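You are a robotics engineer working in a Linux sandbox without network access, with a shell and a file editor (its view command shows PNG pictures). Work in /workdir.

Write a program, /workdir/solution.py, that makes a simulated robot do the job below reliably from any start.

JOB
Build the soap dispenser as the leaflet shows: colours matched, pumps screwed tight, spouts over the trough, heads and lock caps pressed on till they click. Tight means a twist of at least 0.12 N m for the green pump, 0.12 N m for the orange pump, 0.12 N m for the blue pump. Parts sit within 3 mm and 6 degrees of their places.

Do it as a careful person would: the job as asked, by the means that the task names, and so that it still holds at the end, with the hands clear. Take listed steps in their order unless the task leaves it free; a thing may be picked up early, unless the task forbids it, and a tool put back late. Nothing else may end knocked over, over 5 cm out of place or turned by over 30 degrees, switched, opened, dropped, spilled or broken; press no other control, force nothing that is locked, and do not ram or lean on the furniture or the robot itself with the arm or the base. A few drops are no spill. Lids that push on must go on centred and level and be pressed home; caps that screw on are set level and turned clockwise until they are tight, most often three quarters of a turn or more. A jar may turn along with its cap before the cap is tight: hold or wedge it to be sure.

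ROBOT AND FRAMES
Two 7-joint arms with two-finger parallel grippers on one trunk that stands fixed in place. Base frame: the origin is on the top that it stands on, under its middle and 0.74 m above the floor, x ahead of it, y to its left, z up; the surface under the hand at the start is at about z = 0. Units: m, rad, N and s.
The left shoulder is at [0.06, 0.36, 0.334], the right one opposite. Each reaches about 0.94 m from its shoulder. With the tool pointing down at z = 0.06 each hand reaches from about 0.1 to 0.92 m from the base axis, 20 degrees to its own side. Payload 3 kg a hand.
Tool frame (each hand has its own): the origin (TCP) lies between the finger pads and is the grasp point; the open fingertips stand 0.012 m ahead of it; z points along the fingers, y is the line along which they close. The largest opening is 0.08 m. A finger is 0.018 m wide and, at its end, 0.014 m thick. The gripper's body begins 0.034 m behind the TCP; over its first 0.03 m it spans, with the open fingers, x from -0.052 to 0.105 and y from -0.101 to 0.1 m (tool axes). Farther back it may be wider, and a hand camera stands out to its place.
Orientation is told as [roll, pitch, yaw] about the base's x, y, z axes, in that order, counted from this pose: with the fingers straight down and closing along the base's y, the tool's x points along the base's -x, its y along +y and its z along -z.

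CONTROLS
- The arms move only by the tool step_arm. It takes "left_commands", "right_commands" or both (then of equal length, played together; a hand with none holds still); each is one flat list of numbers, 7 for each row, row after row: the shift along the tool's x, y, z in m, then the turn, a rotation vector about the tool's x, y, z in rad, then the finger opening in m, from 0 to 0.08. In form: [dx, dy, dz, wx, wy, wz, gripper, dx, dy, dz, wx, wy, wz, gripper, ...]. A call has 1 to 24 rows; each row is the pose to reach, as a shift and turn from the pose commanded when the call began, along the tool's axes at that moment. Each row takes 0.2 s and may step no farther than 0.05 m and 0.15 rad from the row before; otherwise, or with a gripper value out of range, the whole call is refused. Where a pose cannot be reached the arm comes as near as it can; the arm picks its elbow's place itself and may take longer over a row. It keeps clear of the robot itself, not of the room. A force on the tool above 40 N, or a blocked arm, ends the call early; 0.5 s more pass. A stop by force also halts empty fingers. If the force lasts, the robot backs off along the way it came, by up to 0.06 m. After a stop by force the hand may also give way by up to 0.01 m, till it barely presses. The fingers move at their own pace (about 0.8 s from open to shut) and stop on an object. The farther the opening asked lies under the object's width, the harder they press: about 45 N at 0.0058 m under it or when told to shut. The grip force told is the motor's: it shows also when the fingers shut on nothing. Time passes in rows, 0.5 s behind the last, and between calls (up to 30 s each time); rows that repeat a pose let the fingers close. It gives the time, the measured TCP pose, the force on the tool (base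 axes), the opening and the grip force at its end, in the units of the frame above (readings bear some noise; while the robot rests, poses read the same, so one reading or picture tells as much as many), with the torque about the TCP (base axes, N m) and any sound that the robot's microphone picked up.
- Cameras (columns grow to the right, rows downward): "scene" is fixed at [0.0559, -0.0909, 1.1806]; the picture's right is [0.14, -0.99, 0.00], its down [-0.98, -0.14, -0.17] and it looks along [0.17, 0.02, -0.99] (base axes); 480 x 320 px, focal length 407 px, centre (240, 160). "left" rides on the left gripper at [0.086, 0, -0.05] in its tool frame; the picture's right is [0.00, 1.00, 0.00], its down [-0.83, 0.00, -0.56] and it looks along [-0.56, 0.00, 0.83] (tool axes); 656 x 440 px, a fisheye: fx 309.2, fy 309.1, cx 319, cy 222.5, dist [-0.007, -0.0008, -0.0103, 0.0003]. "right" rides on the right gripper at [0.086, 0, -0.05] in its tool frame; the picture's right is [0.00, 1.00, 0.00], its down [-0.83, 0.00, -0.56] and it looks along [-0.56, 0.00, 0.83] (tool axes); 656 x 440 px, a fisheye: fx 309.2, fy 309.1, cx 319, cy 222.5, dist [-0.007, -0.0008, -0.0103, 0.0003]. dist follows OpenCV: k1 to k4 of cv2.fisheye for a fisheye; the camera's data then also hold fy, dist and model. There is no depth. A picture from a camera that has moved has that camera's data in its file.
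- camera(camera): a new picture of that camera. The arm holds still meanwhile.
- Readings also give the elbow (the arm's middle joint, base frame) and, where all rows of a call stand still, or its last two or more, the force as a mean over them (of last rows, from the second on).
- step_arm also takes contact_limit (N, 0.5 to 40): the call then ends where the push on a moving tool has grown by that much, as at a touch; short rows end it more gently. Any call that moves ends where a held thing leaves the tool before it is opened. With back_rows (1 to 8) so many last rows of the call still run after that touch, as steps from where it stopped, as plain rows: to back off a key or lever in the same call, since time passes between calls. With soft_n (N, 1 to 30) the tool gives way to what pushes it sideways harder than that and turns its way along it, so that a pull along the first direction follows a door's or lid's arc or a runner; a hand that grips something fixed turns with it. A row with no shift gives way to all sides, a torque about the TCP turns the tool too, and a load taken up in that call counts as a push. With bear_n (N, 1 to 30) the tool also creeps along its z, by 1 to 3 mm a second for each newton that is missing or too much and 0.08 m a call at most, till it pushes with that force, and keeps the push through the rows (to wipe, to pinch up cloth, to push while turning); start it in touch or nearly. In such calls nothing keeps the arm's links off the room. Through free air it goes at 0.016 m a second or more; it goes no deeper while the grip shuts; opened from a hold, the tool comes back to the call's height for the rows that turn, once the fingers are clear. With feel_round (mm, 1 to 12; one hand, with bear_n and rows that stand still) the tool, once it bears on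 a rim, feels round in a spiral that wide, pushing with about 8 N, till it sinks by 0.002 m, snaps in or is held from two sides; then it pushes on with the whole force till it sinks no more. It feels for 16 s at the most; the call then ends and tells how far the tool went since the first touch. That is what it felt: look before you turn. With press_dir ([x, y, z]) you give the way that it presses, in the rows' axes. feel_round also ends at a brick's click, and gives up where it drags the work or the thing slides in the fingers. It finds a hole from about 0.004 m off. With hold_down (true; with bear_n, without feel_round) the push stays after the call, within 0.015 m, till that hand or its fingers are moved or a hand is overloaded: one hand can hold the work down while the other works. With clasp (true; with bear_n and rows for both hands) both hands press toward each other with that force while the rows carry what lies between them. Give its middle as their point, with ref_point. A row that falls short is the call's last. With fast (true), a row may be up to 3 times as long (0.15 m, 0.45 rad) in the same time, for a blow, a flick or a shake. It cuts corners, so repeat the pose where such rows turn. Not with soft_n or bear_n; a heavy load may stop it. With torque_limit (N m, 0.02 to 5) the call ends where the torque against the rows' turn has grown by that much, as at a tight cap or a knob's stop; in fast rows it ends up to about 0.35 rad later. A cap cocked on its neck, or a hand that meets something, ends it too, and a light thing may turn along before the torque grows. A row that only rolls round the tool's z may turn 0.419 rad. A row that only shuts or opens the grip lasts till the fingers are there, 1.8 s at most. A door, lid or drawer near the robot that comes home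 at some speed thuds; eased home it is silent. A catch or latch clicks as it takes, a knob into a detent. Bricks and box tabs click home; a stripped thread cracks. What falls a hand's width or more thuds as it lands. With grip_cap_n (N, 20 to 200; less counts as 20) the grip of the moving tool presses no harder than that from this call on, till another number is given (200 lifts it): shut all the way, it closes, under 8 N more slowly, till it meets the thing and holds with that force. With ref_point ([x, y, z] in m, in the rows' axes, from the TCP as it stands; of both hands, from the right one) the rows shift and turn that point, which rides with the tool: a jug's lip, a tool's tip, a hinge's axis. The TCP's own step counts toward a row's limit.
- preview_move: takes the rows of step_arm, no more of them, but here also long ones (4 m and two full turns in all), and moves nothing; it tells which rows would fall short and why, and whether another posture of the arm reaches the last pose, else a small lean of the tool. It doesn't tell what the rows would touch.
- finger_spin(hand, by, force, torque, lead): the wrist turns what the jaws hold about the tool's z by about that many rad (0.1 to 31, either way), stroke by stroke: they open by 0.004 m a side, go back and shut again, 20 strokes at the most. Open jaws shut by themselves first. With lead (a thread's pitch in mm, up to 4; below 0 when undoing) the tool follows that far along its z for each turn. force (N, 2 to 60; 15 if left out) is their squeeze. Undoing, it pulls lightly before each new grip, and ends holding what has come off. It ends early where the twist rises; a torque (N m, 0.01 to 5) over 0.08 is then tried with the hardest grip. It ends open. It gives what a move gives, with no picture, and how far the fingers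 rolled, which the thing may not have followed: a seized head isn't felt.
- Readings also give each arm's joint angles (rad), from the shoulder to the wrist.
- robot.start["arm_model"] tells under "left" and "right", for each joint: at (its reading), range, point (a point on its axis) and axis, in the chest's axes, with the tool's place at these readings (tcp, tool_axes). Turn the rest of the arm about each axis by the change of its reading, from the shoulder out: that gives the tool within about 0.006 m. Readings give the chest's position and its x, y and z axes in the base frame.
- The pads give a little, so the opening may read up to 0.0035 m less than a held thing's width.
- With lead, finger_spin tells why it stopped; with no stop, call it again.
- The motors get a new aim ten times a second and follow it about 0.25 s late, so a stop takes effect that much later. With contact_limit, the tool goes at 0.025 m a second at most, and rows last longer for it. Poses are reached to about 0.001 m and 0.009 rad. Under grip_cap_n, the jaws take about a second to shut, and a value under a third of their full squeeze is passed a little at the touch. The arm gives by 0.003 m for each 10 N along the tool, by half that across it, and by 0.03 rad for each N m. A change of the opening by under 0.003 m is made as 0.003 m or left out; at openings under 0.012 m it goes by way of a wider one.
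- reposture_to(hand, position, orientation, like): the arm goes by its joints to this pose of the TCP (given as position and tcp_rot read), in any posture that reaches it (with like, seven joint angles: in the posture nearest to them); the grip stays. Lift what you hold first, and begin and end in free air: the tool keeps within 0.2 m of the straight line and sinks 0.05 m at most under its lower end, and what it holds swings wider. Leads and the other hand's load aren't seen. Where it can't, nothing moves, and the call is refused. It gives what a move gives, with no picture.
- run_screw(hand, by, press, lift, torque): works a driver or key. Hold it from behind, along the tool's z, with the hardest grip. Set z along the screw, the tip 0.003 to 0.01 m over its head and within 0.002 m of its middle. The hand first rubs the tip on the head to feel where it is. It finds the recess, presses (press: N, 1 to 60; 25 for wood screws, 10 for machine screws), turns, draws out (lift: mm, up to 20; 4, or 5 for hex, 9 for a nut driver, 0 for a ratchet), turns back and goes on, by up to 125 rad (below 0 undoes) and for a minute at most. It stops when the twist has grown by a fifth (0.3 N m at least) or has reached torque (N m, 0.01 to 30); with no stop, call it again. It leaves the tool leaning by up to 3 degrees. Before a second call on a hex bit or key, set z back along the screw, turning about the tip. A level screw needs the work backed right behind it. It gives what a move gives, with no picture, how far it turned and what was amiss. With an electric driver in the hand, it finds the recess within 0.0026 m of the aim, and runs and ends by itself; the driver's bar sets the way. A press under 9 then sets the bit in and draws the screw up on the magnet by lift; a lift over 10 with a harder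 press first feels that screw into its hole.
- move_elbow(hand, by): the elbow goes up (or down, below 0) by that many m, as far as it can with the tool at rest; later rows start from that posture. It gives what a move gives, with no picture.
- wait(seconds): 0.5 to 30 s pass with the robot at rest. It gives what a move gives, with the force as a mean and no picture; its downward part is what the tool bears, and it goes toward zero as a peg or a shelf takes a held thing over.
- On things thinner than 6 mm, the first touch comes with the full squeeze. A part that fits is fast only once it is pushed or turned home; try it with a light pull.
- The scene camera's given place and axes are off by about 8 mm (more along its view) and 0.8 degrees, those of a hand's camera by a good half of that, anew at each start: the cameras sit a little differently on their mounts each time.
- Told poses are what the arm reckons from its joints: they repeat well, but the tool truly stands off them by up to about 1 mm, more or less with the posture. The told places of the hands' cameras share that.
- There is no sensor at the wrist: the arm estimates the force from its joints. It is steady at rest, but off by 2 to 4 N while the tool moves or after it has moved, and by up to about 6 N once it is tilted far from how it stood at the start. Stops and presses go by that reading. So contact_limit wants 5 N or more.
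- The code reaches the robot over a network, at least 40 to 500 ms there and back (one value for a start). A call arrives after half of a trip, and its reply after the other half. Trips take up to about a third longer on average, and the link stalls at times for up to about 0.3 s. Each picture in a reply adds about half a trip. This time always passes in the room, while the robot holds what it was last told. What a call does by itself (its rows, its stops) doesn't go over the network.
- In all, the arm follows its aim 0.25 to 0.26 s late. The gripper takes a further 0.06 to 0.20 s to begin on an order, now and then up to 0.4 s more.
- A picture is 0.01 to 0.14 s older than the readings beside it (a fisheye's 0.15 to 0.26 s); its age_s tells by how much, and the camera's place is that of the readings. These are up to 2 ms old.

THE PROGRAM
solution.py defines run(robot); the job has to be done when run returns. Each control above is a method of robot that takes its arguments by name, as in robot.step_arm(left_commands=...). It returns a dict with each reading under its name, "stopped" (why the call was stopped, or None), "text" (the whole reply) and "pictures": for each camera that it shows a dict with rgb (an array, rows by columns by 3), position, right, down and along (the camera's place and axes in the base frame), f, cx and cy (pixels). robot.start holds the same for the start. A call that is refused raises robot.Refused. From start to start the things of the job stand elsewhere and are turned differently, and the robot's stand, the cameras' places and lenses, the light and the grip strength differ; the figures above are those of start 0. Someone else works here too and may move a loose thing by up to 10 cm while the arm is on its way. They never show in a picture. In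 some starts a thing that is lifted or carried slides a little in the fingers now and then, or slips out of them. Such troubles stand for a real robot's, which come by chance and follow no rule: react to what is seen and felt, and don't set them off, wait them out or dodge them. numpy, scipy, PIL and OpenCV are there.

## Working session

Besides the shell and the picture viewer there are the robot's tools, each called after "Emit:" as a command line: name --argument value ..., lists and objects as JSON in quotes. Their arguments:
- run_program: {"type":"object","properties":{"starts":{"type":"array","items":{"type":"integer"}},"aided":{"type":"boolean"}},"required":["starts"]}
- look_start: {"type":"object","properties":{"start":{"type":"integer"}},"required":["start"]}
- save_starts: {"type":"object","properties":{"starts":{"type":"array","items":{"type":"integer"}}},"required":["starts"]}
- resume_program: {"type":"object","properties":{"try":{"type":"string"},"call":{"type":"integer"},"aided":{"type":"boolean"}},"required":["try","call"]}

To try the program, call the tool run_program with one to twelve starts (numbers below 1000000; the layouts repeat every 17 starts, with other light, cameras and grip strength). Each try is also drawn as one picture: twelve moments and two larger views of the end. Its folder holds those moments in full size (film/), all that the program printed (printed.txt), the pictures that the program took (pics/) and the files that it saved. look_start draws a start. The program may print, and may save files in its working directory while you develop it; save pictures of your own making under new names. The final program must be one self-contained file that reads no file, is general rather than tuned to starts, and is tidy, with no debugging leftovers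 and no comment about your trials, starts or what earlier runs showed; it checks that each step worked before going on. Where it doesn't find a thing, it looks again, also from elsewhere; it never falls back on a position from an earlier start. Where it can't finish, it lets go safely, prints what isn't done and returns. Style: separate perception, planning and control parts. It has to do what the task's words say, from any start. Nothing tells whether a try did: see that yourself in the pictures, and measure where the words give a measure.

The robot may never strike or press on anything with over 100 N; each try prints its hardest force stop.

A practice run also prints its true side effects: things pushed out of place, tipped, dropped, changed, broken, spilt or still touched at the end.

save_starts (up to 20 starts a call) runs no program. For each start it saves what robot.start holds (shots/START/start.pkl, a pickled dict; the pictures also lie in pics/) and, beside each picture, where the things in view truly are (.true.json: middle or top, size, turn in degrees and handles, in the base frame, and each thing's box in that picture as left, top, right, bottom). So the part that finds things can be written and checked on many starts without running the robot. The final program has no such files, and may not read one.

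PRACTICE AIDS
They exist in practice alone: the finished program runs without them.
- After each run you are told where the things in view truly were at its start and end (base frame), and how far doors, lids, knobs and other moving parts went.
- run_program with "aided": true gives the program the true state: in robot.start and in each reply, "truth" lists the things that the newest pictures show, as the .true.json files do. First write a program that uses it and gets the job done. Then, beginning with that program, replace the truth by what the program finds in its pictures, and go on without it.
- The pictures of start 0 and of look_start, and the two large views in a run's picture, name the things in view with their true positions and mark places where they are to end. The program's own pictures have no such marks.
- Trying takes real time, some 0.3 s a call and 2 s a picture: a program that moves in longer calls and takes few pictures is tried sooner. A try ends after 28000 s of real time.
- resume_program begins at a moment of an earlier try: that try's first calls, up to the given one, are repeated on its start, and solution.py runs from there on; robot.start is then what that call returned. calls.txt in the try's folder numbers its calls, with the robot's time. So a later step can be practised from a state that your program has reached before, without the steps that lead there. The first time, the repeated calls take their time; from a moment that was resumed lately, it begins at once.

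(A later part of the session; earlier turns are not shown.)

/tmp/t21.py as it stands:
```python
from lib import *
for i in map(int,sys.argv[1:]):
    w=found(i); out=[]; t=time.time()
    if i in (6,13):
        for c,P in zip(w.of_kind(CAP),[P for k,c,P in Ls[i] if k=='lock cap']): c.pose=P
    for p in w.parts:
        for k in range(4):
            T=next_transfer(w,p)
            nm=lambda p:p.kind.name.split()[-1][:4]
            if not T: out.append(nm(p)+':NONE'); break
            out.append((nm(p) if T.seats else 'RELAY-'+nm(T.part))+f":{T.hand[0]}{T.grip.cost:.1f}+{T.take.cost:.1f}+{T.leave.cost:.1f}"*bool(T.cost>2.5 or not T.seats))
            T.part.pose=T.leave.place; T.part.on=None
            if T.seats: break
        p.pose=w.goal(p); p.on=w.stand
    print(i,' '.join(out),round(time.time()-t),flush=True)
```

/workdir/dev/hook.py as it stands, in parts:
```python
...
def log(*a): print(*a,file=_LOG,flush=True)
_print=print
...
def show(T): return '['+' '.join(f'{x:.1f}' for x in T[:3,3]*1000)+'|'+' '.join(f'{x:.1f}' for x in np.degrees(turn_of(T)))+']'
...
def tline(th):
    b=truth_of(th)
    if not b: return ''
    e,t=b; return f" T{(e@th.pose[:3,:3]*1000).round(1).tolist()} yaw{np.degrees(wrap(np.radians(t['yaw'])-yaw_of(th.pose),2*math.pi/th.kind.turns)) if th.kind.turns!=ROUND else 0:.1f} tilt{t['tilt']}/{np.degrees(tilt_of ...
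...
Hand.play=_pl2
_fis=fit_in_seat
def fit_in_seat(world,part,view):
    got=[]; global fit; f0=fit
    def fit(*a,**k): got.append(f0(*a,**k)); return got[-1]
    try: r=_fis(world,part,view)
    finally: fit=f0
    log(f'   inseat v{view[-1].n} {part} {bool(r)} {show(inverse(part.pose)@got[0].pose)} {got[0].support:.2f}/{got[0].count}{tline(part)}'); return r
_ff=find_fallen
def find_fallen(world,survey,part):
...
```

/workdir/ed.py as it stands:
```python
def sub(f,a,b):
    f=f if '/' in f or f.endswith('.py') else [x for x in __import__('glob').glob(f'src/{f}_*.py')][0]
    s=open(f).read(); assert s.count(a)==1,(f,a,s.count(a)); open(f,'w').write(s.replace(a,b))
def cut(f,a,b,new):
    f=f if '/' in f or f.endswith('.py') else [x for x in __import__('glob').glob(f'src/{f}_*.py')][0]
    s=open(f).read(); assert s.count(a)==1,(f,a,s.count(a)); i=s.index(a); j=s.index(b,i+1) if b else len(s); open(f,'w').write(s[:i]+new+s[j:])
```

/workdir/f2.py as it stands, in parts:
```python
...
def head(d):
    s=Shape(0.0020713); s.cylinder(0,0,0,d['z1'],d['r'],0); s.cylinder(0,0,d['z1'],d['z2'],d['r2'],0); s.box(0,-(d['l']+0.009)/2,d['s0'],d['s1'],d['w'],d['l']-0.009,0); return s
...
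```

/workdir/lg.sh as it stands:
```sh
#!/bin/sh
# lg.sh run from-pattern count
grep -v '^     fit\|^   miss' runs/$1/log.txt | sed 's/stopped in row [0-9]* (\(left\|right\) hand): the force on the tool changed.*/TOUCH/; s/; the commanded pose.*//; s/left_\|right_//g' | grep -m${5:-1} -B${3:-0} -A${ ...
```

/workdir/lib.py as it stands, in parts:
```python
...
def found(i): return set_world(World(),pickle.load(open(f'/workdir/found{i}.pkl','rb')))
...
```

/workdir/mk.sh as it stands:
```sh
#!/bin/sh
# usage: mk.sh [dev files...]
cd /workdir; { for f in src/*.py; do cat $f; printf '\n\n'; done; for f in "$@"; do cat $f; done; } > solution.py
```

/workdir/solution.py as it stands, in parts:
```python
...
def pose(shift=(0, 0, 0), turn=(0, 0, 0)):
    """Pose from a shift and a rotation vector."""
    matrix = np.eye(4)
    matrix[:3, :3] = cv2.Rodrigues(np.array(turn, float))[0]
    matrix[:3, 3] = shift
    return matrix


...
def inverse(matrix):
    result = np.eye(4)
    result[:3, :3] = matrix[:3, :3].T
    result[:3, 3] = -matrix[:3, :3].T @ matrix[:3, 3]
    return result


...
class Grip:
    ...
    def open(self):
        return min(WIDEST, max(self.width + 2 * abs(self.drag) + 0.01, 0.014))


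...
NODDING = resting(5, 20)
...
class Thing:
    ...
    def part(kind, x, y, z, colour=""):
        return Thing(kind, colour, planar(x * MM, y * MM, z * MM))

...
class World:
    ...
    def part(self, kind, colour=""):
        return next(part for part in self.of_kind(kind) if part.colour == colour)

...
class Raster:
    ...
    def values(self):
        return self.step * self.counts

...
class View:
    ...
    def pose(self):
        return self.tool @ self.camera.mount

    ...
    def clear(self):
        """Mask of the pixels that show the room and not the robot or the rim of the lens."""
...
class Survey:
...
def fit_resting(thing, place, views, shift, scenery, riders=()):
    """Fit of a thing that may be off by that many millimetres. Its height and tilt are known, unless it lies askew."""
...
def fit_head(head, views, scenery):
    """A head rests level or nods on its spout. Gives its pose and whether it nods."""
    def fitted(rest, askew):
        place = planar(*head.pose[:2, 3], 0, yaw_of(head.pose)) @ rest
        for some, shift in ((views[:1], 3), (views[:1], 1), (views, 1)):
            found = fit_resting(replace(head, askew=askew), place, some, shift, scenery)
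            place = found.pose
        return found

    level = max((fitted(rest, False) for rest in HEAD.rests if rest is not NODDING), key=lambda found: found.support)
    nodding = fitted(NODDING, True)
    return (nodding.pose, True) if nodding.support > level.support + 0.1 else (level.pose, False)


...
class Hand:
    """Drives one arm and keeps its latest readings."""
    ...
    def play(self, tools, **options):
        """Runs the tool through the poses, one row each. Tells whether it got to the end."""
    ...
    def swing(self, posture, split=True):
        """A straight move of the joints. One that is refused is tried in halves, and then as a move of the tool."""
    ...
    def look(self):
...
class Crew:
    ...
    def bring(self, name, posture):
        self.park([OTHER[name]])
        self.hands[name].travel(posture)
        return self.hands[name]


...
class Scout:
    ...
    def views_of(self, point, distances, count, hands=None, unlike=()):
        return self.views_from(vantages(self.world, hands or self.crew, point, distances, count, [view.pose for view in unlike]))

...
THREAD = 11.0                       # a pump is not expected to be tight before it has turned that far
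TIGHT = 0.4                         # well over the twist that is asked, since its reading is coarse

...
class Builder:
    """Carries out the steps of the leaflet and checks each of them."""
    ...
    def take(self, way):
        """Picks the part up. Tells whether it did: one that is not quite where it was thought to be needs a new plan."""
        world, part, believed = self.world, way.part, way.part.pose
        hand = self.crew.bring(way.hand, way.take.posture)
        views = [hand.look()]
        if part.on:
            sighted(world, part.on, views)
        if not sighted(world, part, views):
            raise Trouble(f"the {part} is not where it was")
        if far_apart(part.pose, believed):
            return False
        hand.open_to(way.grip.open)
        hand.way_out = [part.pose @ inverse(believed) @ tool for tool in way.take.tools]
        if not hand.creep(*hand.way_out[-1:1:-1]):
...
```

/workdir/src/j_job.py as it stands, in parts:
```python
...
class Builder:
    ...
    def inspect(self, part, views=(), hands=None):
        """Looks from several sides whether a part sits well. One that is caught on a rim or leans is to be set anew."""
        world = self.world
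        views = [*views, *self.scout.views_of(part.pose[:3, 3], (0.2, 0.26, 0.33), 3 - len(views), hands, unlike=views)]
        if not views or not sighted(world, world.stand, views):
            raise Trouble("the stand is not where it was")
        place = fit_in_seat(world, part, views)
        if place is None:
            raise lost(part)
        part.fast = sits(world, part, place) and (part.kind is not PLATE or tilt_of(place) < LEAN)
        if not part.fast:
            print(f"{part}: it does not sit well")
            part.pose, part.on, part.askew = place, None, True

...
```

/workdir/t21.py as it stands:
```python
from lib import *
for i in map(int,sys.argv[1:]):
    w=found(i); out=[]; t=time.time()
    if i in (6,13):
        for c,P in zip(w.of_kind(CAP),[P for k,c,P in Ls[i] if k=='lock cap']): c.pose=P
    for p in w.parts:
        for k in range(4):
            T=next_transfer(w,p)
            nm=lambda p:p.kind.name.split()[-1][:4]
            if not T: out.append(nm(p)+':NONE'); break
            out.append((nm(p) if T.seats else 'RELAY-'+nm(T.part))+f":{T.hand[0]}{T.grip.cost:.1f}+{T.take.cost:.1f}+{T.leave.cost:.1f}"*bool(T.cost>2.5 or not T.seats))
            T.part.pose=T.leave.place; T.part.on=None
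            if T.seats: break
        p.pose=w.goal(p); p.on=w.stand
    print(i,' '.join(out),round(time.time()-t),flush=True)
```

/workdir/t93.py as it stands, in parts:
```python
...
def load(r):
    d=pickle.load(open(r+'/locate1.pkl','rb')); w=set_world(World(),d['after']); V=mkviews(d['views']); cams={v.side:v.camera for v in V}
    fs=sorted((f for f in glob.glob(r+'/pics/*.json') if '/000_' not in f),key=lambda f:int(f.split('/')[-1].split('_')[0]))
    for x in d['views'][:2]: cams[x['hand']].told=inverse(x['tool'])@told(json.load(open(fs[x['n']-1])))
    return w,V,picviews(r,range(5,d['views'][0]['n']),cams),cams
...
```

View /workdir/pics/a.png

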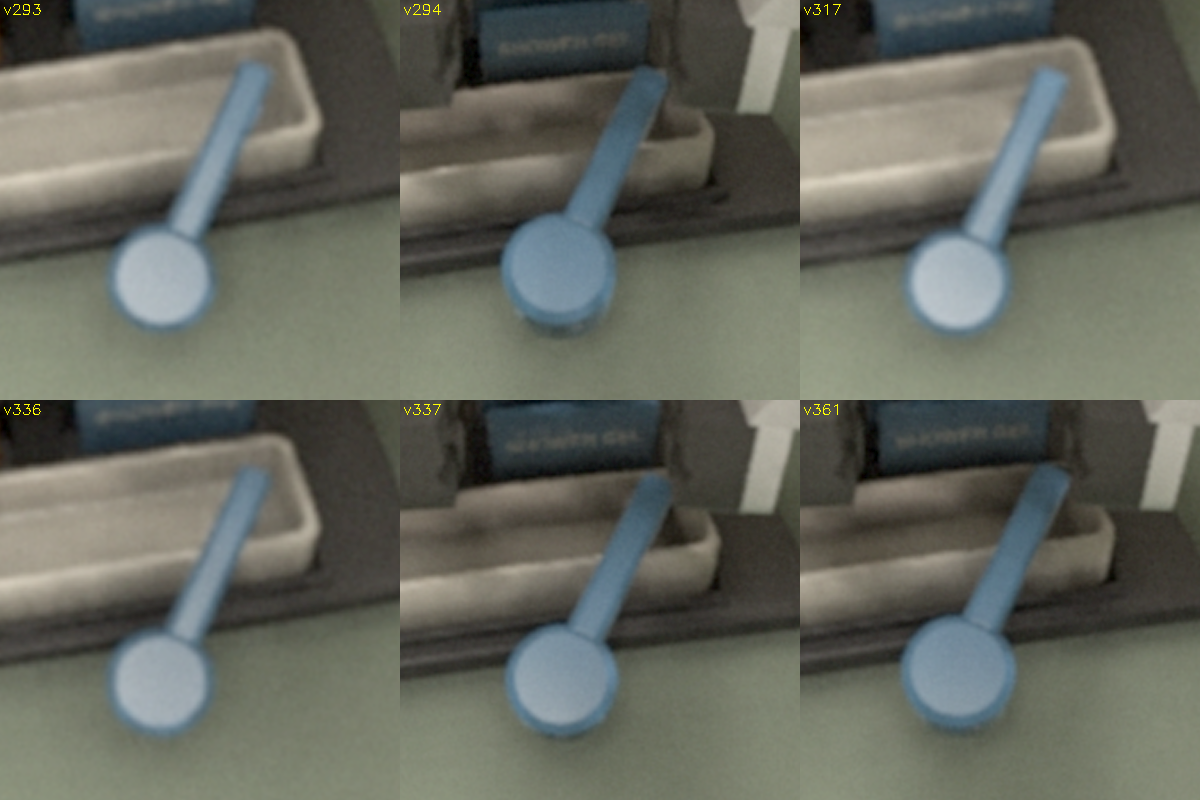

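```bash
cd /workdir && cat src/i_scout.py
```

```text
# ======================================================================================
# The job: getting to know the room and the things
# ======================================================================================

# Grids of points over which the table is searched, one after another: their x, and their y from the stand's.
SWEEPS = (((0.13, 0.42), (-0.39, -0.13, 0.13, 0.39)), ((0.02, 0.28, 0.55), (-0.52, -0.26, 0, 0.26, 0.52)),
          ((0.15, 0.4), (-0.65, -0.2, 0.2, 0.65)))


class Scout:
    """Takes the pictures that tell where the room and the things are."""

    def __init__(self, world, crew):
        self.world, self.crew = world, crew

    def views_from(self, stations):
        views = []
        for name, posture in stations:
            try:
                views.append(self.crew.bring(name, posture).look())
            except Blocked as trouble:
                print(f"a view is left out: {trouble}")
        return views

    def views_of(self, point, distances, count, hands=None, unlike=()):
        return self.views_from(vantages(self.world, hands or self.crew, point, distances, count, [view.pose for view in unlike]))

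    def overview(self):
        return self.views_from([(name, posture) for name in HANDS for posture in (PEER, PARK)])

    def learn_room(self):
        """Raises the hands and finds the table, the walls and the leaflet from above."""
        world = self.world
        ahead, left = np.max([hand.pose[:2, 3] for hand in self.crew], 0) + 0.13
        world.room = Boxes.joined([blanket(0.28, beyond=0.42), walls(max(0.75, ahead), max(0.5, left))])
        for hand in self.crew:
            hand.move(raised(hand.aim, 0.1))
        self.crew.park()
        views = self.overview()
        for hand in self.crew:
            hand.camera.table_tint = table_tint([view for view in views if view.camera is hand.camera])
        world.table = Survey(views).table()
        world.leaflet.pose = find_leaflet(world, views)
        if world.leaflet.pose is not None:
            world.room = walls(*world.table[1])
        return views

    def calibrate(self, views):
        """Learns how each camera truly sits on its hand, from views all round the stand."""
        world = self.world
        for hand in self.crew:
            for _ in range(3):
                matches = survey_of(world, views).matches(world.stand, np.eye(4), 1)
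                if matches:
                    place = matches[0][1]
                    around = self.views_of(place[:3, 3] + (0, 0, 0.02), (0.27, 0.35), 8, [hand])
                    trials = [calibrate(world.stand, place @ planar(yaw=twin), around, [world.leaflet])
                              for twin in STAND.twins if around]
                    support, mount = max(trials, key=lambda trial: trial[0], default=(0, None))
                    if support > 0.65:
                        hand.camera.mount = mount
                        break
                views = self.overview()
            else:
                print(f"the {hand.name} camera stays as it was told")

    def survey(self, recalibrate=False):
        """Finds everything anew. Looks closer at what has fallen or is in doubt, and elsewhere for what is missing."""
        world, views = self.world, [hand.look() for hand in self.crew] + self.overview()
        if world.stand.pose is None:
            world.stand.pose = getattr(survey_of(world, views).find(world.stand), "pose", None)
        middle = np.mean(world.table, 0)[1] if world.stand.pose is None else world.stand.pose[1, 3]
        unsure = [part for part in world.parts if part.askew]
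        for tries, (xs, ys) in enumerate(SWEEPS):
            sought = {thing: thing.pose for thing in unsure if thing.pose is not None}
            if not tries or len(sought) < len(unsure):
                views += self.sweep(xs, middle + np.array(ys))
            for thing, place in sought.items():
                thing.askew |= tries > 1 and thing in world.parts
                views += self.views_of(place[:3, 3], (0.22, 0.28, 0.35), 4 if thing.askew else 2)
            doubtful = locate(world, views)
            if recalibrate and not tries:
                marks = [thing for thing in world.besides(*doubtful) if thing.kind not in (LEAFLET, CRADLE, PLATE, CAP)]
                Adjustment(marks, views, world.besides(*marks)).refine()
                doubtful = locate(world, views)
            strayed = [thing for thing, place in sought.items() if thing.askew and distance(thing.pose, place) > 0.05]
            unsure = doubtful + [thing for thing in strayed if thing not in doubtful]
            if not unsure:
                break

    def seek_stand(self, hand):
        """Looks for the stand round its last known place. Tells whether it was found."""
        views = self.views_of(self.world.stand.pose[:3, 3], (0.3, 0.38), 3, [hand])
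        return bool(views) and relocate_stand(self.world, views)

    def sweep(self, xs, ys):
        stations = [station for x in xs for y in ys for station in vantages(self.world, self.crew, (x, y, 0), (0.35,), 1)]
        return self.views_from(sorted(stations, key=lambda station: (station[0], station[1][0])))
```

```bash
cd /workdir && python3 - <<'E'
from ed import *
sub('j','''        hand = self.crew.bring(way.hand, way.take.posture)
        views = [hand.look()]
        if part.on:''','''        hand = self.crew.hands[way.hand]
        views = self.scout.views_of(part.pose[:3, 3], CLOSE, 2, [hand]) if part.askew and part.handled else []
        views.append(self.crew.bring(way.hand, way.take.posture).look())
        if part.on:''')
sub('j','(0.2, 0.26, 0.33), 3 - len(views)','CLOSE, 3 - len(views)')
sub('j','''TIGHT = 0.4 ''','''CLOSE = (0.2, 0.26, 0.33)           # distances for a close look
TIGHT = 0.4 ''')
sub('f','''    """A head rests level or nods on its spout. Gives its pose and whether it nods."""''','''    """A head rests level, nods on its spout or leans where it fell. Gives its pose and whether it is tilted."""''')
sub('f','''    nodding = fitted(NODDING, True)
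    return (nodding.pose, True) if nodding.support > level.support + 0.1 else (level.pose, False)''','''    tilted = [fitted(NODDING, True)] + ([fit_resting(head, head.pose, views, 1, scenery)] if head.askew else [])
    tilted = max(tilted, key=lambda found: found.support)
    margin = 0 if head.askew and head.handled else 0.1
    return (tilted.pose, True) if tilted.support > level.support + margin else (level.pose, False)''')
cut('dev/hook.py','_fis=fit_in_seat','_ff=find_fallen','''_fis=fit_in_seat
def fit_in_seat(world,part,view):
    QUIET[0]=1; r=_fis(world,part,view); QUIET[0]=0
    log(f'   inseat v{view[-1].n} {part}', None if r is None else show(inverse(part.pose)@r)+tline(replace(part,pose=r))); return r
''')
E
cat > dev/drop.py <<'E'

# ---- practice only: open the fingers once in mid carry
DROP={}
_run=run
def run(robot):
    rng=np.random.default_rng(int(sum(int(p['rgb'].sum()) for p in robot.start['pictures'].values())))
    DROP.update(part=int(rng.choice(DROP_PARTS)),swings=int(rng.integers(0,3)))
    log('inject',DROP); _run(robot)
_sw=Hand.swing
def _sw2(s,posture,split=True):
    if DROP and s.load and s.load.part is s.world.parts[DROP['part']]:
        DROP['swings']-=1
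        if DROP['swings']<0:
            DROP.clear(); log(f'   INJECT {s.load.part} {show(s.load.part.pose)}'); _print('injected drop of',s.load.part)
            s.robot.step_arm(**{f'{s.name}_commands':[0,0,0,0,0,0,0.08]*3}); s.play([s.aim]*6)
    _sw(s,posture,split)
Hand.swing=_sw2
_aim=Builder.aim
def _aim2(s,hand,way,closely):
    if DROP and hand.load.part is s.world.parts[DROP['part']]:
        DROP['swings']=0; hand.swing(hand.posture)
    return _aim(s,hand,way,closely)
Builder.aim=_aim2
DROP_PARTS=[3,3,4,5,6,4,8,9,10,11,12,13,14,15]
E
./mk.sh dev/hook.py dev/drop.py && python3 -c "
import ast;ast.parse(open('solution.py').read())" && time python3 t21.py 0 2 2>&1 | tail -8
```

```text
0 RELAY-bar:l0.0+0.1+0.3 plat plat plat trou bott bott bott bar cap cap pump pump pump head head head:r0.9+1.8+0.2 57
2 RELAY-bar:l0.0+0.3+0.3 plat plat plat:l2.3+1.6+0.2 trou bott bott bott bar cap cap pump pump pump RELAY-head:r4.3+2.0+0.2 head head head 48
real	1m45.152s
user	1m44.429s
sys	0m0.288s
```

Emit:
run_program --starts '[75,76,77,78,79,80]' --aided true

```text
start 75: the program ran to its end; ended at 1739 s after 1106 calls; force stops 0; side effects: none; picture: runs/039_start75/film.png
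truly, at the start (base frame, m): dispenser stand middle [0.287, -0.059, 0.054], turned -83.0 degrees; green square bottle middle [0.421, 0.222, 0.051], turned -165.0 degrees; green name plate middle [0.285, 0.132, 0.022], turned -100.0 degrees; orange square bottle middle [0.424, 0.108, 0.051], turned -32.0 degrees; orange name plate middle [0.296, 0.201, 0.022], turned -100.0 degrees; blue square bottle middle [0.022, 0.102, 0.051], turned -167.0 degrees; blue name plate middle [0.308, 0.27, 0.022], turned -100.0 degrees; lock bar middle [0.415, -0.134, 0.015], turned -90.0 degrees; drip trough middle [0.117, 0.024, 0.009], turned 75.0 degrees; green pump middle [0.437, -0.493, 0.076], turned -91.0 degrees; green pump head middle [0.177, -0.121, 0.01], turned 173.0 degrees; orange pump middle [0.44, -0.353, 0.076], turned -91.0 degrees; orange pump head middle [0.085, -0.166, 0.01], turned -132.0 degrees; blue pump middle [0.438, -0.423, 0.076], turned -91.0 degrees; blue pump head middle [0.269, -0.591, 0.01], turned -145.0 degrees; lock cap middle [0.362, -0.283, 0.01], turned 172.0 degrees
truly, at the end (base frame, m): dispenser stand middle [0.287, -0.059, 0.054], turned -83.0 degrees; green square bottle middle [0.306, 0.009, 0.061], turned -174.0 degrees; green name plate middle [0.27, 0.005, 0.026], turned -83.0 degrees; orange square bottle middle [0.313, -0.056, 0.061], turned -83.0 degrees; orange name plate middle [0.277, -0.06, 0.026], turned 97.0 degrees; blue square bottle middle [0.488, -0.612, 0.023], turned -129.0 degrees; blue name plate middle [0.287, -0.125, 0.026], turned -83.0 degrees; lock bar middle [0.58, 0.336, 0.003], turned -45.0 degrees; drip trough middle [0.251, -0.063, 0.019], turned 97.0 degrees; green pump middle [0.437, -0.493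, 0.076], turned -91.0 degrees; green pump head middle [0.201, -0.149, 0.01], turned 153.0 degrees; orange pump middle [0.44, -0.353, 0.076], turned -91.0 degrees; orange pump head middle [0.085, -0.166, 0.01], turned -132.0 degrees; blue pump middle [0.438, -0.423, 0.076], turned -91.0 degrees; blue pump head middle [0.269, -0.591, 0.01], turned -145.0 degrees; lock cap middle [0.362, -0.283, 0.01], turned 172.0 degrees
trough: the fingers missed it
injected drop of trough
trough: the trough has slipped out of the fingers
blue bottle: the blue bottle has slipped out of the fingers
blue bottle: no hand can get at it
blue bottle: no hand can get at it
blue bottle: no hand can get at it
blue bottle: no hand can get at it
blue bottle: no hand can get at it
blue bottle: no hand can get at it
blue bottle: no hand can get at it
blue bottle: no hand can get at it
blue bottle: no hand can get at it
blue bottle: no hand can get at it
blue bottle: no hand can get at it
not done: blue bottle, lock bar, lock cap, lock cap, green pump, orange pump, blue pump, green pump head, orange pump head, blue pump head

start 76: the program ran to its end; ended at 2220 s after 1294 calls; force stops 0; side effects: none; picture: runs/039_start76/film.png
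truly, at the start (base frame, m): dispenser stand middle [0.284, -0.265, 0.054], turned -96.0 degrees; green square bottle middle [0.468, -0.093, 0.051], turned 82.0 degrees; green name plate middle [0.265, 0.014, 0.022], turned -101.0 degrees; orange square bottle middle [0.569, 0.103, 0.051], turned 46.0 degrees; orange name plate middle [0.278, 0.082, 0.022], turned -101.0 degrees; blue square bottle middle [0.369, 0.181, 0.051], turned -100.0 degrees; blue name plate middle [0.291, 0.151, 0.022], turned -101.0 degrees; lock bar middle [0.455, -0.261, 0.015], turned -91.0 degrees; drip trough middle [0.48, 0.012, 0.009], turned 174.0 degrees; green pump middle [0.401, -0.637, 0.076], turned -85.0 degrees; green pump head middle [0.113, -0.55, 0.01], turned 47.0 degrees; orange pump middle [0.389, -0.498, 0.076], turned -85.0 degrees; orange pump head middle [0.165, -0.72, 0.01], turned -65.0 degrees; blue pump middle [0.395, -0.567, 0.076], turned -85.0 degrees; blue pump head middle [0.107, -0.22, 0.01], turned -156.0 degrees; lock cap middle [0.391, -0.359, 0.01], turned -69.0 degrees
truly, at the end (base frame, m): dispenser stand middle [0.283, -0.263, 0.054], turned -96.0 degrees; green square bottle middle [0.317, -0.2, 0.061], turned 174.0 degrees; green name plate middle [0.28, -0.197, 0.026], turned -96.0 degrees; orange square bottle middle [0.31, -0.265, 0.061], turned 84.0 degrees; orange name plate middle [0.273, -0.263, 0.026], turned 84.0 degrees; blue square bottle middle [0.302, -0.332, 0.061], turned -6.0 degrees; blue name plate middle [0.266, -0.327, 0.026], turned 84.0 degrees; lock bar middle [0.309, -0.266, 0.095], turned -96.0 degrees; drip trough middle [0.247, -0.259, 0.019], turned 84.0 degrees; green pump middle [0.317, -0.2, 0.086],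 turned -17.0 degrees; green pump head middle [0.297, -0.197, 0.136], turned -97.0 degrees; orange pump middle [0.31, -0.265, 0.086], turned -107.0 degrees; orange pump head middle [0.29, -0.263, 0.136], turned -96.0 degrees; blue pump middle [0.302, -0.332, 0.086], turned -61.0 degrees; blue pump head middle [0.282, -0.33, 0.136], turned -97.0 degrees; lock cap middle [0.298, -0.378, 0.108], turned -105.0 degrees
the right camera stays as it was told
injected drop of trough
trough: the trough has slipped out of the fingers
lock bar: it does not go into its seat
lock bar: it does not go into its seat
green pump: the green pump is not where it should be
the dispenser is built

start 77: the program ran to its end; ended at 1651 s after 921 calls; force stops 0; side effects: none; picture: runs/039_start77/film.png
truly, at the start (base frame, m): dispenser stand middle [0.327, 0.226, 0.054], turned -93.0 degrees; green square bottle middle [0.559, 0.633, 0.051], turned 45.0 degrees; green name plate middle [0.206, 0.404, 0.022], turned -84.0 degrees; orange square bottle middle [0.175, 0.225, 0.051], turned 139.0 degrees; orange name plate middle [0.199, 0.474, 0.022], turned -84.0 degrees; blue square bottle middle [0.443, 0.628, 0.051], turned 27.0 degrees; blue name plate middle [0.192, 0.543, 0.022], turned -84.0 degrees; lock bar middle [0.455, 0.248, 0.015], turned -86.0 degrees; drip trough middle [0.324, 0.587, 0.009], turned 103.0 degrees; green pump middle [0.373, -0.169, 0.076], turned -85.0 degrees; orange pump middle [0.361, -0.029, 0.076], turned -85.0 degrees; orange pump head middle [0.455, 0.006, 0.01], turned -28.0 degrees; blue pump middle [0.367, -0.099, 0.076], turned -85.0 degrees; blue pump head middle [0.151, 0.099, 0.01], turned -49.0 degrees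; lock cap middle [0.167, 0.61, 0.01], turned 133.0 degrees; lock cap middle [0.389, 0.389, 0.01], turned -108.0 degrees
truly, at the end (base frame, m): dispenser stand middle [0.327, 0.226, 0.054], turned -93.0 degrees; green square bottle middle [0.559, 0.633, 0.051], turned 45.0 degrees; green name plate middle [0.321, 0.296, 0.032], turned 95.0 degrees; orange square bottle middle [0.175, 0.225, 0.051], turned 139.0 degrees; orange name plate middle [0.199, 0.474, 0.022], turned -84.0 degrees; blue square bottle middle [0.443, 0.628, 0.051], turned 27.0 degrees; blue name plate middle [0.192, 0.543, 0.022], turned -84.0 degrees; lock bar middle [0.539, 0.485, 0.003], turned 0.0 degrees; drip trough middle [0.324, 0.587, 0.009], turned 103.0 degrees; green pump middle [0.373, -0.169, 0.076], turned -85.0 degrees; green pump head middle [0.196, -0.093, 0.01], turned 134.0 degrees; orange pump middle [0.361, -0.029, 0.076], turned -85.0 degrees; orange pump head middle [0.455, 0.006, 0.01], turned -28.0 degrees; blue pump middle [0.367, -0.099, 0.076], turned -85.0 degrees; blue pump head middle [0.151, 0.099, 0.01], turned -49.0 degrees; lock cap middle [0.168, 0.674, 0.01], turned 139.0 degrees
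green name plate: the green name plate has slipped out of the fingers
green name plate: the green name plate is not where it should be
green name plate: no hand can get at it
green name plate: no hand can get at it
green name plate: no hand can get at it
green name plate: no hand can get at it
green name plate: no hand can get at it
green name plate: no hand can get at it
green name plate: no hand can get at it
green name plate: no hand can get at it
green name plate: no hand can get at it
green name plate: no hand can get at it
not done: green name plate, orange name plate, blue name plate, trough, green bottle, orange bottle, blue bottle, lock bar, lock cap, lock cap, green pump, orange pump, blue pump, green pump head, orange pump head, blue pump head

start 78: the program ran to its end; ended at 2011 s after 1248 calls; force stops 0; side effects: none; picture: runs/039_start78/film.png
truly, at the start (base frame, m): dispenser stand middle [0.318, -0.13, 0.054], turned -93.0 degrees; green square bottle middle [0.399, 0.172, 0.051], turned -15.0 degrees; green name plate middle [0.191, 0.104, 0.022], turned -57.0 degrees; orange square bottle middle [0.42, 0.087, 0.051], turned 73.0 degrees; orange name plate middle [0.152, 0.163, 0.022], turned -57.0 degrees; blue square bottle middle [0.158, -0.057, 0.051], turned -91.0 degrees; blue name plate middle [0.114, 0.221, 0.022], turned -57.0 degrees; lock bar middle [0.461, -0.153, 0.015], turned -98.0 degrees; drip trough middle [0.299, 0.139, 0.009], turned -64.0 degrees; green pump middle [0.35, -0.568, 0.076], turned -96.0 degrees; green pump head middle [0.19, -0.393, 0.01], turned -51.0 degrees; orange pump middle [0.364, -0.429, 0.076], turned -96.0 degrees; orange pump head middle [0.175, -0.249, 0.01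], turned -87.0 degrees; blue pump middle [0.357, -0.499, 0.076], turned -96.0 degrees; blue pump head middle [0.354, -0.332, 0.01], turned -31.0 degrees; lock cap middle [0.242, -0.321, 0.01], turned -107.0 degrees
truly, at the end (base frame, m): dispenser stand middle [0.318, -0.129, 0.054], turned -93.0 degrees; green square bottle middle [0.348, -0.065, 0.061], turned -5.0 degrees; green name plate middle [0.312, -0.062, 0.026], turned -93.0 degrees; orange square bottle middle [0.344, -0.13, 0.061], turned 87.0 degrees; orange name plate middle [0.309, -0.129, 0.026], turned 87.0 degrees; blue square bottle middle [0.341, -0.196, 0.061], turned -3.0 degrees; blue name plate middle [0.305, -0.195, 0.026], turned 87.0 degrees; lock bar middle [0.344, -0.131, 0.095], turned -93.0 degrees; drip trough middle [0.28, -0.127, 0.019], turned 87.0 degrees; green pump middle [0.348, -0.065, 0.086], turned -11.0 degrees; green pump head middle [0.19, -0.393, 0.01], turned -51.0 degrees; orange pump middle [0.406, -0.157, 0.013], turned -175.0 degrees; orange pump head middle [0.175, -0.249, 0.01], turned -87.0 degrees; blue pump middle [0.357, -0.499, 0.076], turned -96.0 degrees; blue pump head middle [0.38, 0.15, 0.01], turned -180.0 degrees; lock cap middle [0.35, -0.018, 0.108], turned -144.0 degrees
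blue name plate: it does not sit well
injected drop of orange pump
orange pump: the orange pump has slipped out of the fingers
orange pump: no hand can get at it
orange pump: no hand can get at it
orange pump: no hand can get at it
orange pump: no hand can get at it
orange pump: no hand can get at it
orange pump: no hand can get at it
orange pump: no hand can get at it
orange pump: no hand can get at it
orange pump: no hand can get at it
orange pump: no hand can get at it
orange pump: no hand can get at it
not done: orange pump, blue pump, green pump head, orange pump head, blue pump head

start 79: the program ran to its end; ended at 1813 s after 1091 calls; force stops 0; side effects: none; picture: runs/039_start79/film.png
truly, at the start (base frame, m): dispenser stand middle [0.335, -0.043, 0.054], turned -90.0 degrees; green square bottle middle [0.438, 0.453, 0.051], turned -146.0 degrees; green name plate middle [0.205, 0.188, 0.022], turned -100.0 degrees; orange square bottle middle [0.341, 0.188, 0.051], turned -162.0 degrees; orange name plate middle [0.217, 0.257, 0.022], turned -100.0 degrees; blue square bottle middle [0.424, 0.139, 0.051], turned -164.0 degrees; lock bar middle [0.459, -0.055, 0.015], turned -87.0 degrees; drip trough middle [0.127, 0.101, 0.009], turned 90.0 degrees; green pump middle [0.379, -0.442, 0.076], turned -113.0 degrees; green pump head middle [0.124, -0.164, 0.01], turned -82.0 degrees; orange pump middle [0.432, -0.313, 0.076], turned -113.0 degrees; orange pump head middle [0.233, -0.364, 0.008], turned -137.0 degrees; blue pump middle [0.406, -0.378, 0.076], turned -113.0 degrees; blue pump head middle [0.195, -0.26, 0.01], turned 10.0 degrees; lock cap middle [0.195, -0.037, 0.01], turned -126.0 degrees; lock cap middle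 [0.226, -0.098, 0.01], turned -135.0 degrees
truly, at the end (base frame, m): dispenser stand middle [0.335, -0.043, 0.054], turned -90.0 degrees; green square bottle middle [0.362, 0.022, 0.061], turned 179.0 degrees; green name plate middle [0.325, 0.024, 0.026], turned -90.0 degrees; orange square bottle middle [0.362, -0.043, 0.061], turned -91.0 degrees; orange name plate middle [0.325, -0.043, 0.026], turned -90.0 degrees; blue square bottle middle [0.362, -0.11, 0.061], turned 90.0 degrees; blue name plate middle [0.325, -0.108, 0.026], turned 90.0 degrees; lock bar middle [0.362, -0.043, 0.095], turned -90.0 degrees; drip trough middle [0.299, -0.042, 0.019], turned 90.0 degrees; green pump middle [0.362, 0.022, 0.086], turned -39.0 degrees; green pump head middle [0.342, 0.022, 0.136], turned -89.0 degrees; orange pump middle [0.362, -0.043, 0.086], turned -99.0 degrees; orange pump head middle [0.341, -0.043, 0.136], turned -90.0 degrees; blue pump middle [0.362, -0.11, 0.086], turned -98.0 degrees; blue pump head middle [0.342, -0.11, 0.136], turned -90.0 degrees; lock cap middle [0.362, 0.07, 0.108], turned -21.0 degrees
injected drop of trough
trough: the trough has slipped out of the fingers
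lock cap: the fingers missed it
the dispenser is built

start 80: the program ran to its end; ended at 4710 s after 2615 calls; force stops 1, the hardest at 40 N; side effects: none; picture: runs/039_start80/film.png
truly, at the start (base frame, m): dispenser stand middle [0.28, -0.239, 0.054], turned -85.0 degrees; green square bottle middle [0.254, -0.053, 0.051], turned 15.0 degrees; green name plate middle [0.083, -0.098, 0.022], turned -99.0 degrees; orange square bottle middle [0.395, 0.16, 0.051], turned -103.0 degrees; orange name plate middle [0.093, -0.029, 0.022], turned -99.0 degrees; blue square bottle middle [0.302, 0.187, 0.051], turned -36.0 degrees; blue name plate middle [0.104, 0.04, 0.022], turned -99.0 degrees; lock bar middle [0.424, -0.221, 0.015], turned -95.0 degrees; drip trough middle [0.486, 0.036, 0.009], turned -101.0 degrees; green pump middle [0.369, -0.576, 0.076], turned -94.0 degrees; green pump head middle [0.128, -0.19, 0.01], turned 173.0 degrees; orange pump middle [0.378, -0.436, 0.076], turned -94.0 degrees; orange pump head middle [0.476, -0.511, 0.01], turned 141.0 degrees; blue pump middle [0.374, -0.506, 0.076], turned -94.0 degrees; blue pump head middle [0.361, -0.707, 0.01], turned -172.0 degrees; lock cap middle [0.461, -0.381, 0.01], turned -127.0 degrees
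truly, at the end (base frame, m): dispenser stand middle [0.28, -0.239, 0.054], turned -85.0 degrees; green square bottle middle [0.301, -0.171, 0.061], turned -176.0 degrees; green name plate middle [0.265, -0.173, 0.026], turned -85.0 degrees; orange square bottle middle [0.306, -0.238, 0.061], turned -176.0 degrees; orange name plate middle [0.271, -0.241, 0.026], turned -85.0 degrees; blue square bottle middle [0.312, -0.303, 0.061], turned 95.0 degrees; blue name plate middle [0.276, -0.306, 0.026], turned -85.0 degrees; lock bar middle [0.307, -0.237, 0.095], turned 95.0 degrees; drip trough middle [0.243, -0.242, 0.019], turned 95.0 degrees; green pump middle [0.369, -0.576, 0.076], turned -94.0 degrees; green pump head middle [0.128, -0.19, 0.01], turned 173.0 degrees; orange pump middle [0.378, -0.436, 0.076], turned -94.0 degrees; orange pump head middle [0.476, -0.511, 0.01], turned 141.0 degrees; blue pump middle [0.374, -0.506, 0.076], turned -94.0 degrees; blue pump head middle [0.361, -0.707, 0.01], turned -172.0 degrees; lock cap middle [0.297, -0.124, 0.108], turned -77.0 degrees
lock bar: something is in the way
lock bar: the stand is not where it was
lock cap: it does not get to its seat
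lock cap: it does not get to its seat
lock cap: it does not get to its seat
lock cap: it does not get to its seat
lock cap: it does not get to its seat
lock cap: it does not get to its seat
lock cap: it does not get to its seat
lock cap: it does not get to its seat
lock cap: it does not get to its seat
lock cap: it does not get to its seat
lock cap: it does not get to its seat
lock cap: it does not get to its seat
not done: lock cap, green pump, orange pump, blue pump, green pump head, orange pump head, blue pump head
```

```bash
cd /workdir; grep -n "take lock cap" runs/039_start80/log.txt | cut -c1-150 | head -12; W=170 ./lg.sh 039_start80 'take lock cap' 0 34 2 | tail -50
```

```text
300:== t=1036.9 cpu=230 take lock cap right grip#1 0.3+0.1+0.3 
324:== t=1091.8 cpu=234 take lock cap right grip#7 1.2+1.4+0.2 
332:== t=1117.9 cpu=246 take lock cap right grip#38 5.7+1.5+0.2 RELAY [260.0 50.0 0.0|0.0 0.0 30.0]
351:== t=1174.5 cpu=248 take lock cap left grip#1 0.3+0.2+0.2 
359:== t=1192.0 cpu=254 take lock cap right grip#41 4.9+0.6+0.7 RELAY [420.0 10.0 11.8|-38.3 -92.4 -33.3]
367:== t=1219.6 cpu=256 take lock cap left grip#1 0.3+0.2+0.2 
375:== t=1242.8 cpu=262 take lock cap right grip#41 4.9+0.6+0.7 RELAY [420.0 10.0 11.8|-38.3 -92.4 -33.3]
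383:== t=1269.9 cpu=265 take lock cap left grip#1 0.3+0.2+0.2 
391:== t=1292.8 cpu=271 take lock cap right grip#41 4.9+0.6+0.7 RELAY [420.0 10.0 11.8|-38.3 -92.4 -33.3]
399:== t=1320.0 cpu=273 take lock cap left grip#1 0.3+0.2+0.2 
407:== t=1342.9 cpu=279 take lock cap right grip#41 4.9+0.6+0.7 RELAY [420.0 10.0 11.8|-38.3 -92.4 -33.3]
419:== t=1428.3 cpu=287 take lock cap left grip#1 0.3+0.2+0.2 
== t=1036.9 cpu=230 take lock cap right grip#1 0.3+0.1+0.3 
       lock cap True T[0.3, 0.9, 0.3] yaw0.0 tilt0/0
       lock cap True T[0.0, 0.8, 0.3] yaw0.0 tilt0/0
   took True w=0.0174
   hand v140 before T[-0.6, 0.8, -0.5] yaw0.0 tilt0/0 after T[-0.6, 0.8, -0.5] yaw0.0 tilt0/0 d=[0.0 -0.0 0.0|0.0 0.0 0.0]
       stand True T[-1.1, 0.3, 0.5] yaw0.3 tilt0/0
   hand v141 before T[0.0, 0.6, -0.0] yaw0.0 tilt0/0 after T[0.0, 0.6, -0.0] yaw0.0 tilt0/0 d=[0.0 -0.0 0.0|0.0 0.0 0.0]
       stand True T[-1.0, 0.3, 0.5] yaw0.2 tilt0/0
     t=1083.7 z=115.7 F=[-0.8  0.9  1. ] Tz=0.07 w=0.0174  TOUCH
   touch [0.7 0.0 0.5|-0.0 -0.0 -0.2] short=0
     t=1085.3 z=114.7 F=[-3.7 -0.5 13.3] Tz=0.04 w=0.0174 snap 
   seated [0.8 0.2 -0.5|-0.1 -0.1 -0.1] fast=True
== t=1091.8 cpu=234 take lock cap right grip#7 1.2+1.4+0.2 
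       lock cap True T[130.9, 298.3, 98.3] yaw0.0 tilt0/0
       lock cap True T[130.8, 298.1, 98.3] yaw0.0 tilt0/0
     t=1117.9 z=31.9 F=[ 0.3  0.8 -0.7] Tz=-0.05 w=0.029  out of reach
== t=1117.9 cpu=246 take lock cap right grip#38 5.7+1.5+0.2 RELAY [260.0 50.0 0.0|0.0 0.0 30.0]
       lock cap True T[131.0, 298.0, 98.3] yaw0.0 tilt0/0
       lock cap True T[131.1, 298.0, 98.3] yaw0.0 tilt0/0
   took True w=0.0178
   hand v147 before T[-84.5, -169.2, -37.2] yaw0.0 tilt0/0 after T[-84.5, -169.2, -37.4] yaw0.0 tilt0/0 d=[-0.0 -0.0 0.2|-0.0 -0.0 -0.0]
   hand v148 before T[-55.7, -169.4, 89.7] yaw0.0 tilt0/0 after T[-55.7, -169.4, 89.6] yaw0.0 tilt0/0 d=[-0.0 -0.0 0.2|-0.0 -0.0 -0.0]
     t=1168.2 z=20.5 F=[-1.1  1.   0.9] Tz=-0.01 w=0.0178  TOUCH
       lock cap True T[-56.4, -169.1, 98.3] yaw0.0 tilt0/0
== t=1174.5 cpu=248 take lock cap left grip#1 0.3+0.2+0.2 
       lock cap True T[-55.9, -169.2, 98.3] yaw0.0 tilt0/0
       lock cap True T[56.0, -170.4, -98.6] yaw0.0 tilt0/180
   took False w=0.0285
== t=1192.0 cpu=254 take lock cap right grip#41 4.9+0.6+0.7 RELAY [420.0 10.0 11.8|-38.3 -92.4 -33.3]
       lock cap True T[59.2, -169.5, -98.6] yaw0.0 tilt0/180
       lock cap True T[-56.5, -169.3, 98.3] yaw0.0 tilt0/0
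   took False w=0.029
== t=1219.6 cpu=256 take lock cap left grip#1 0.3+0.2+0.2 
       lock cap True T[-56.1, -169.2, 98.3] yaw0.0 tilt0/0
       lock cap True T[55.9, -170.3, -98.6] yaw0.0 tilt0/180
   took False w=0.0285
== t=1242.8 cpu=262 take lock cap right grip#41 4.9+0.6+0.7 RELAY [420.0 10.0 11.8|-38.3 -92.4 -33.3]
       lock cap True T[58.9, -169.4, -98.6] yaw0.0 tilt0/180
       lock cap True T[-56.2, -169.3, 98.3] yaw0.0 tilt0/0
   took False w=0.0293
== t=1269.9 cpu=265 take lock cap left grip#1 0.3+0.2+0.2 
       lock cap True T[-55.9, -169.2, 98.3] yaw0.0 tilt0/0
       lock cap True T[55.9, -170.3, -98.6] yaw0.0 tilt0/180
   took False w=0.029
== t=1292.8 cpu=271 take lock cap right grip#41 4.9+0.6+0.7 RELAY [420.0 10.0 11.8|-38.3 -92.4 -33.3]
       lock cap True T[58.8, -169.3, -98.6] yaw0.0 tilt0/180
       lock cap True T[-55.8, -169.2, 98.3] yaw0.0 tilt0/0
```

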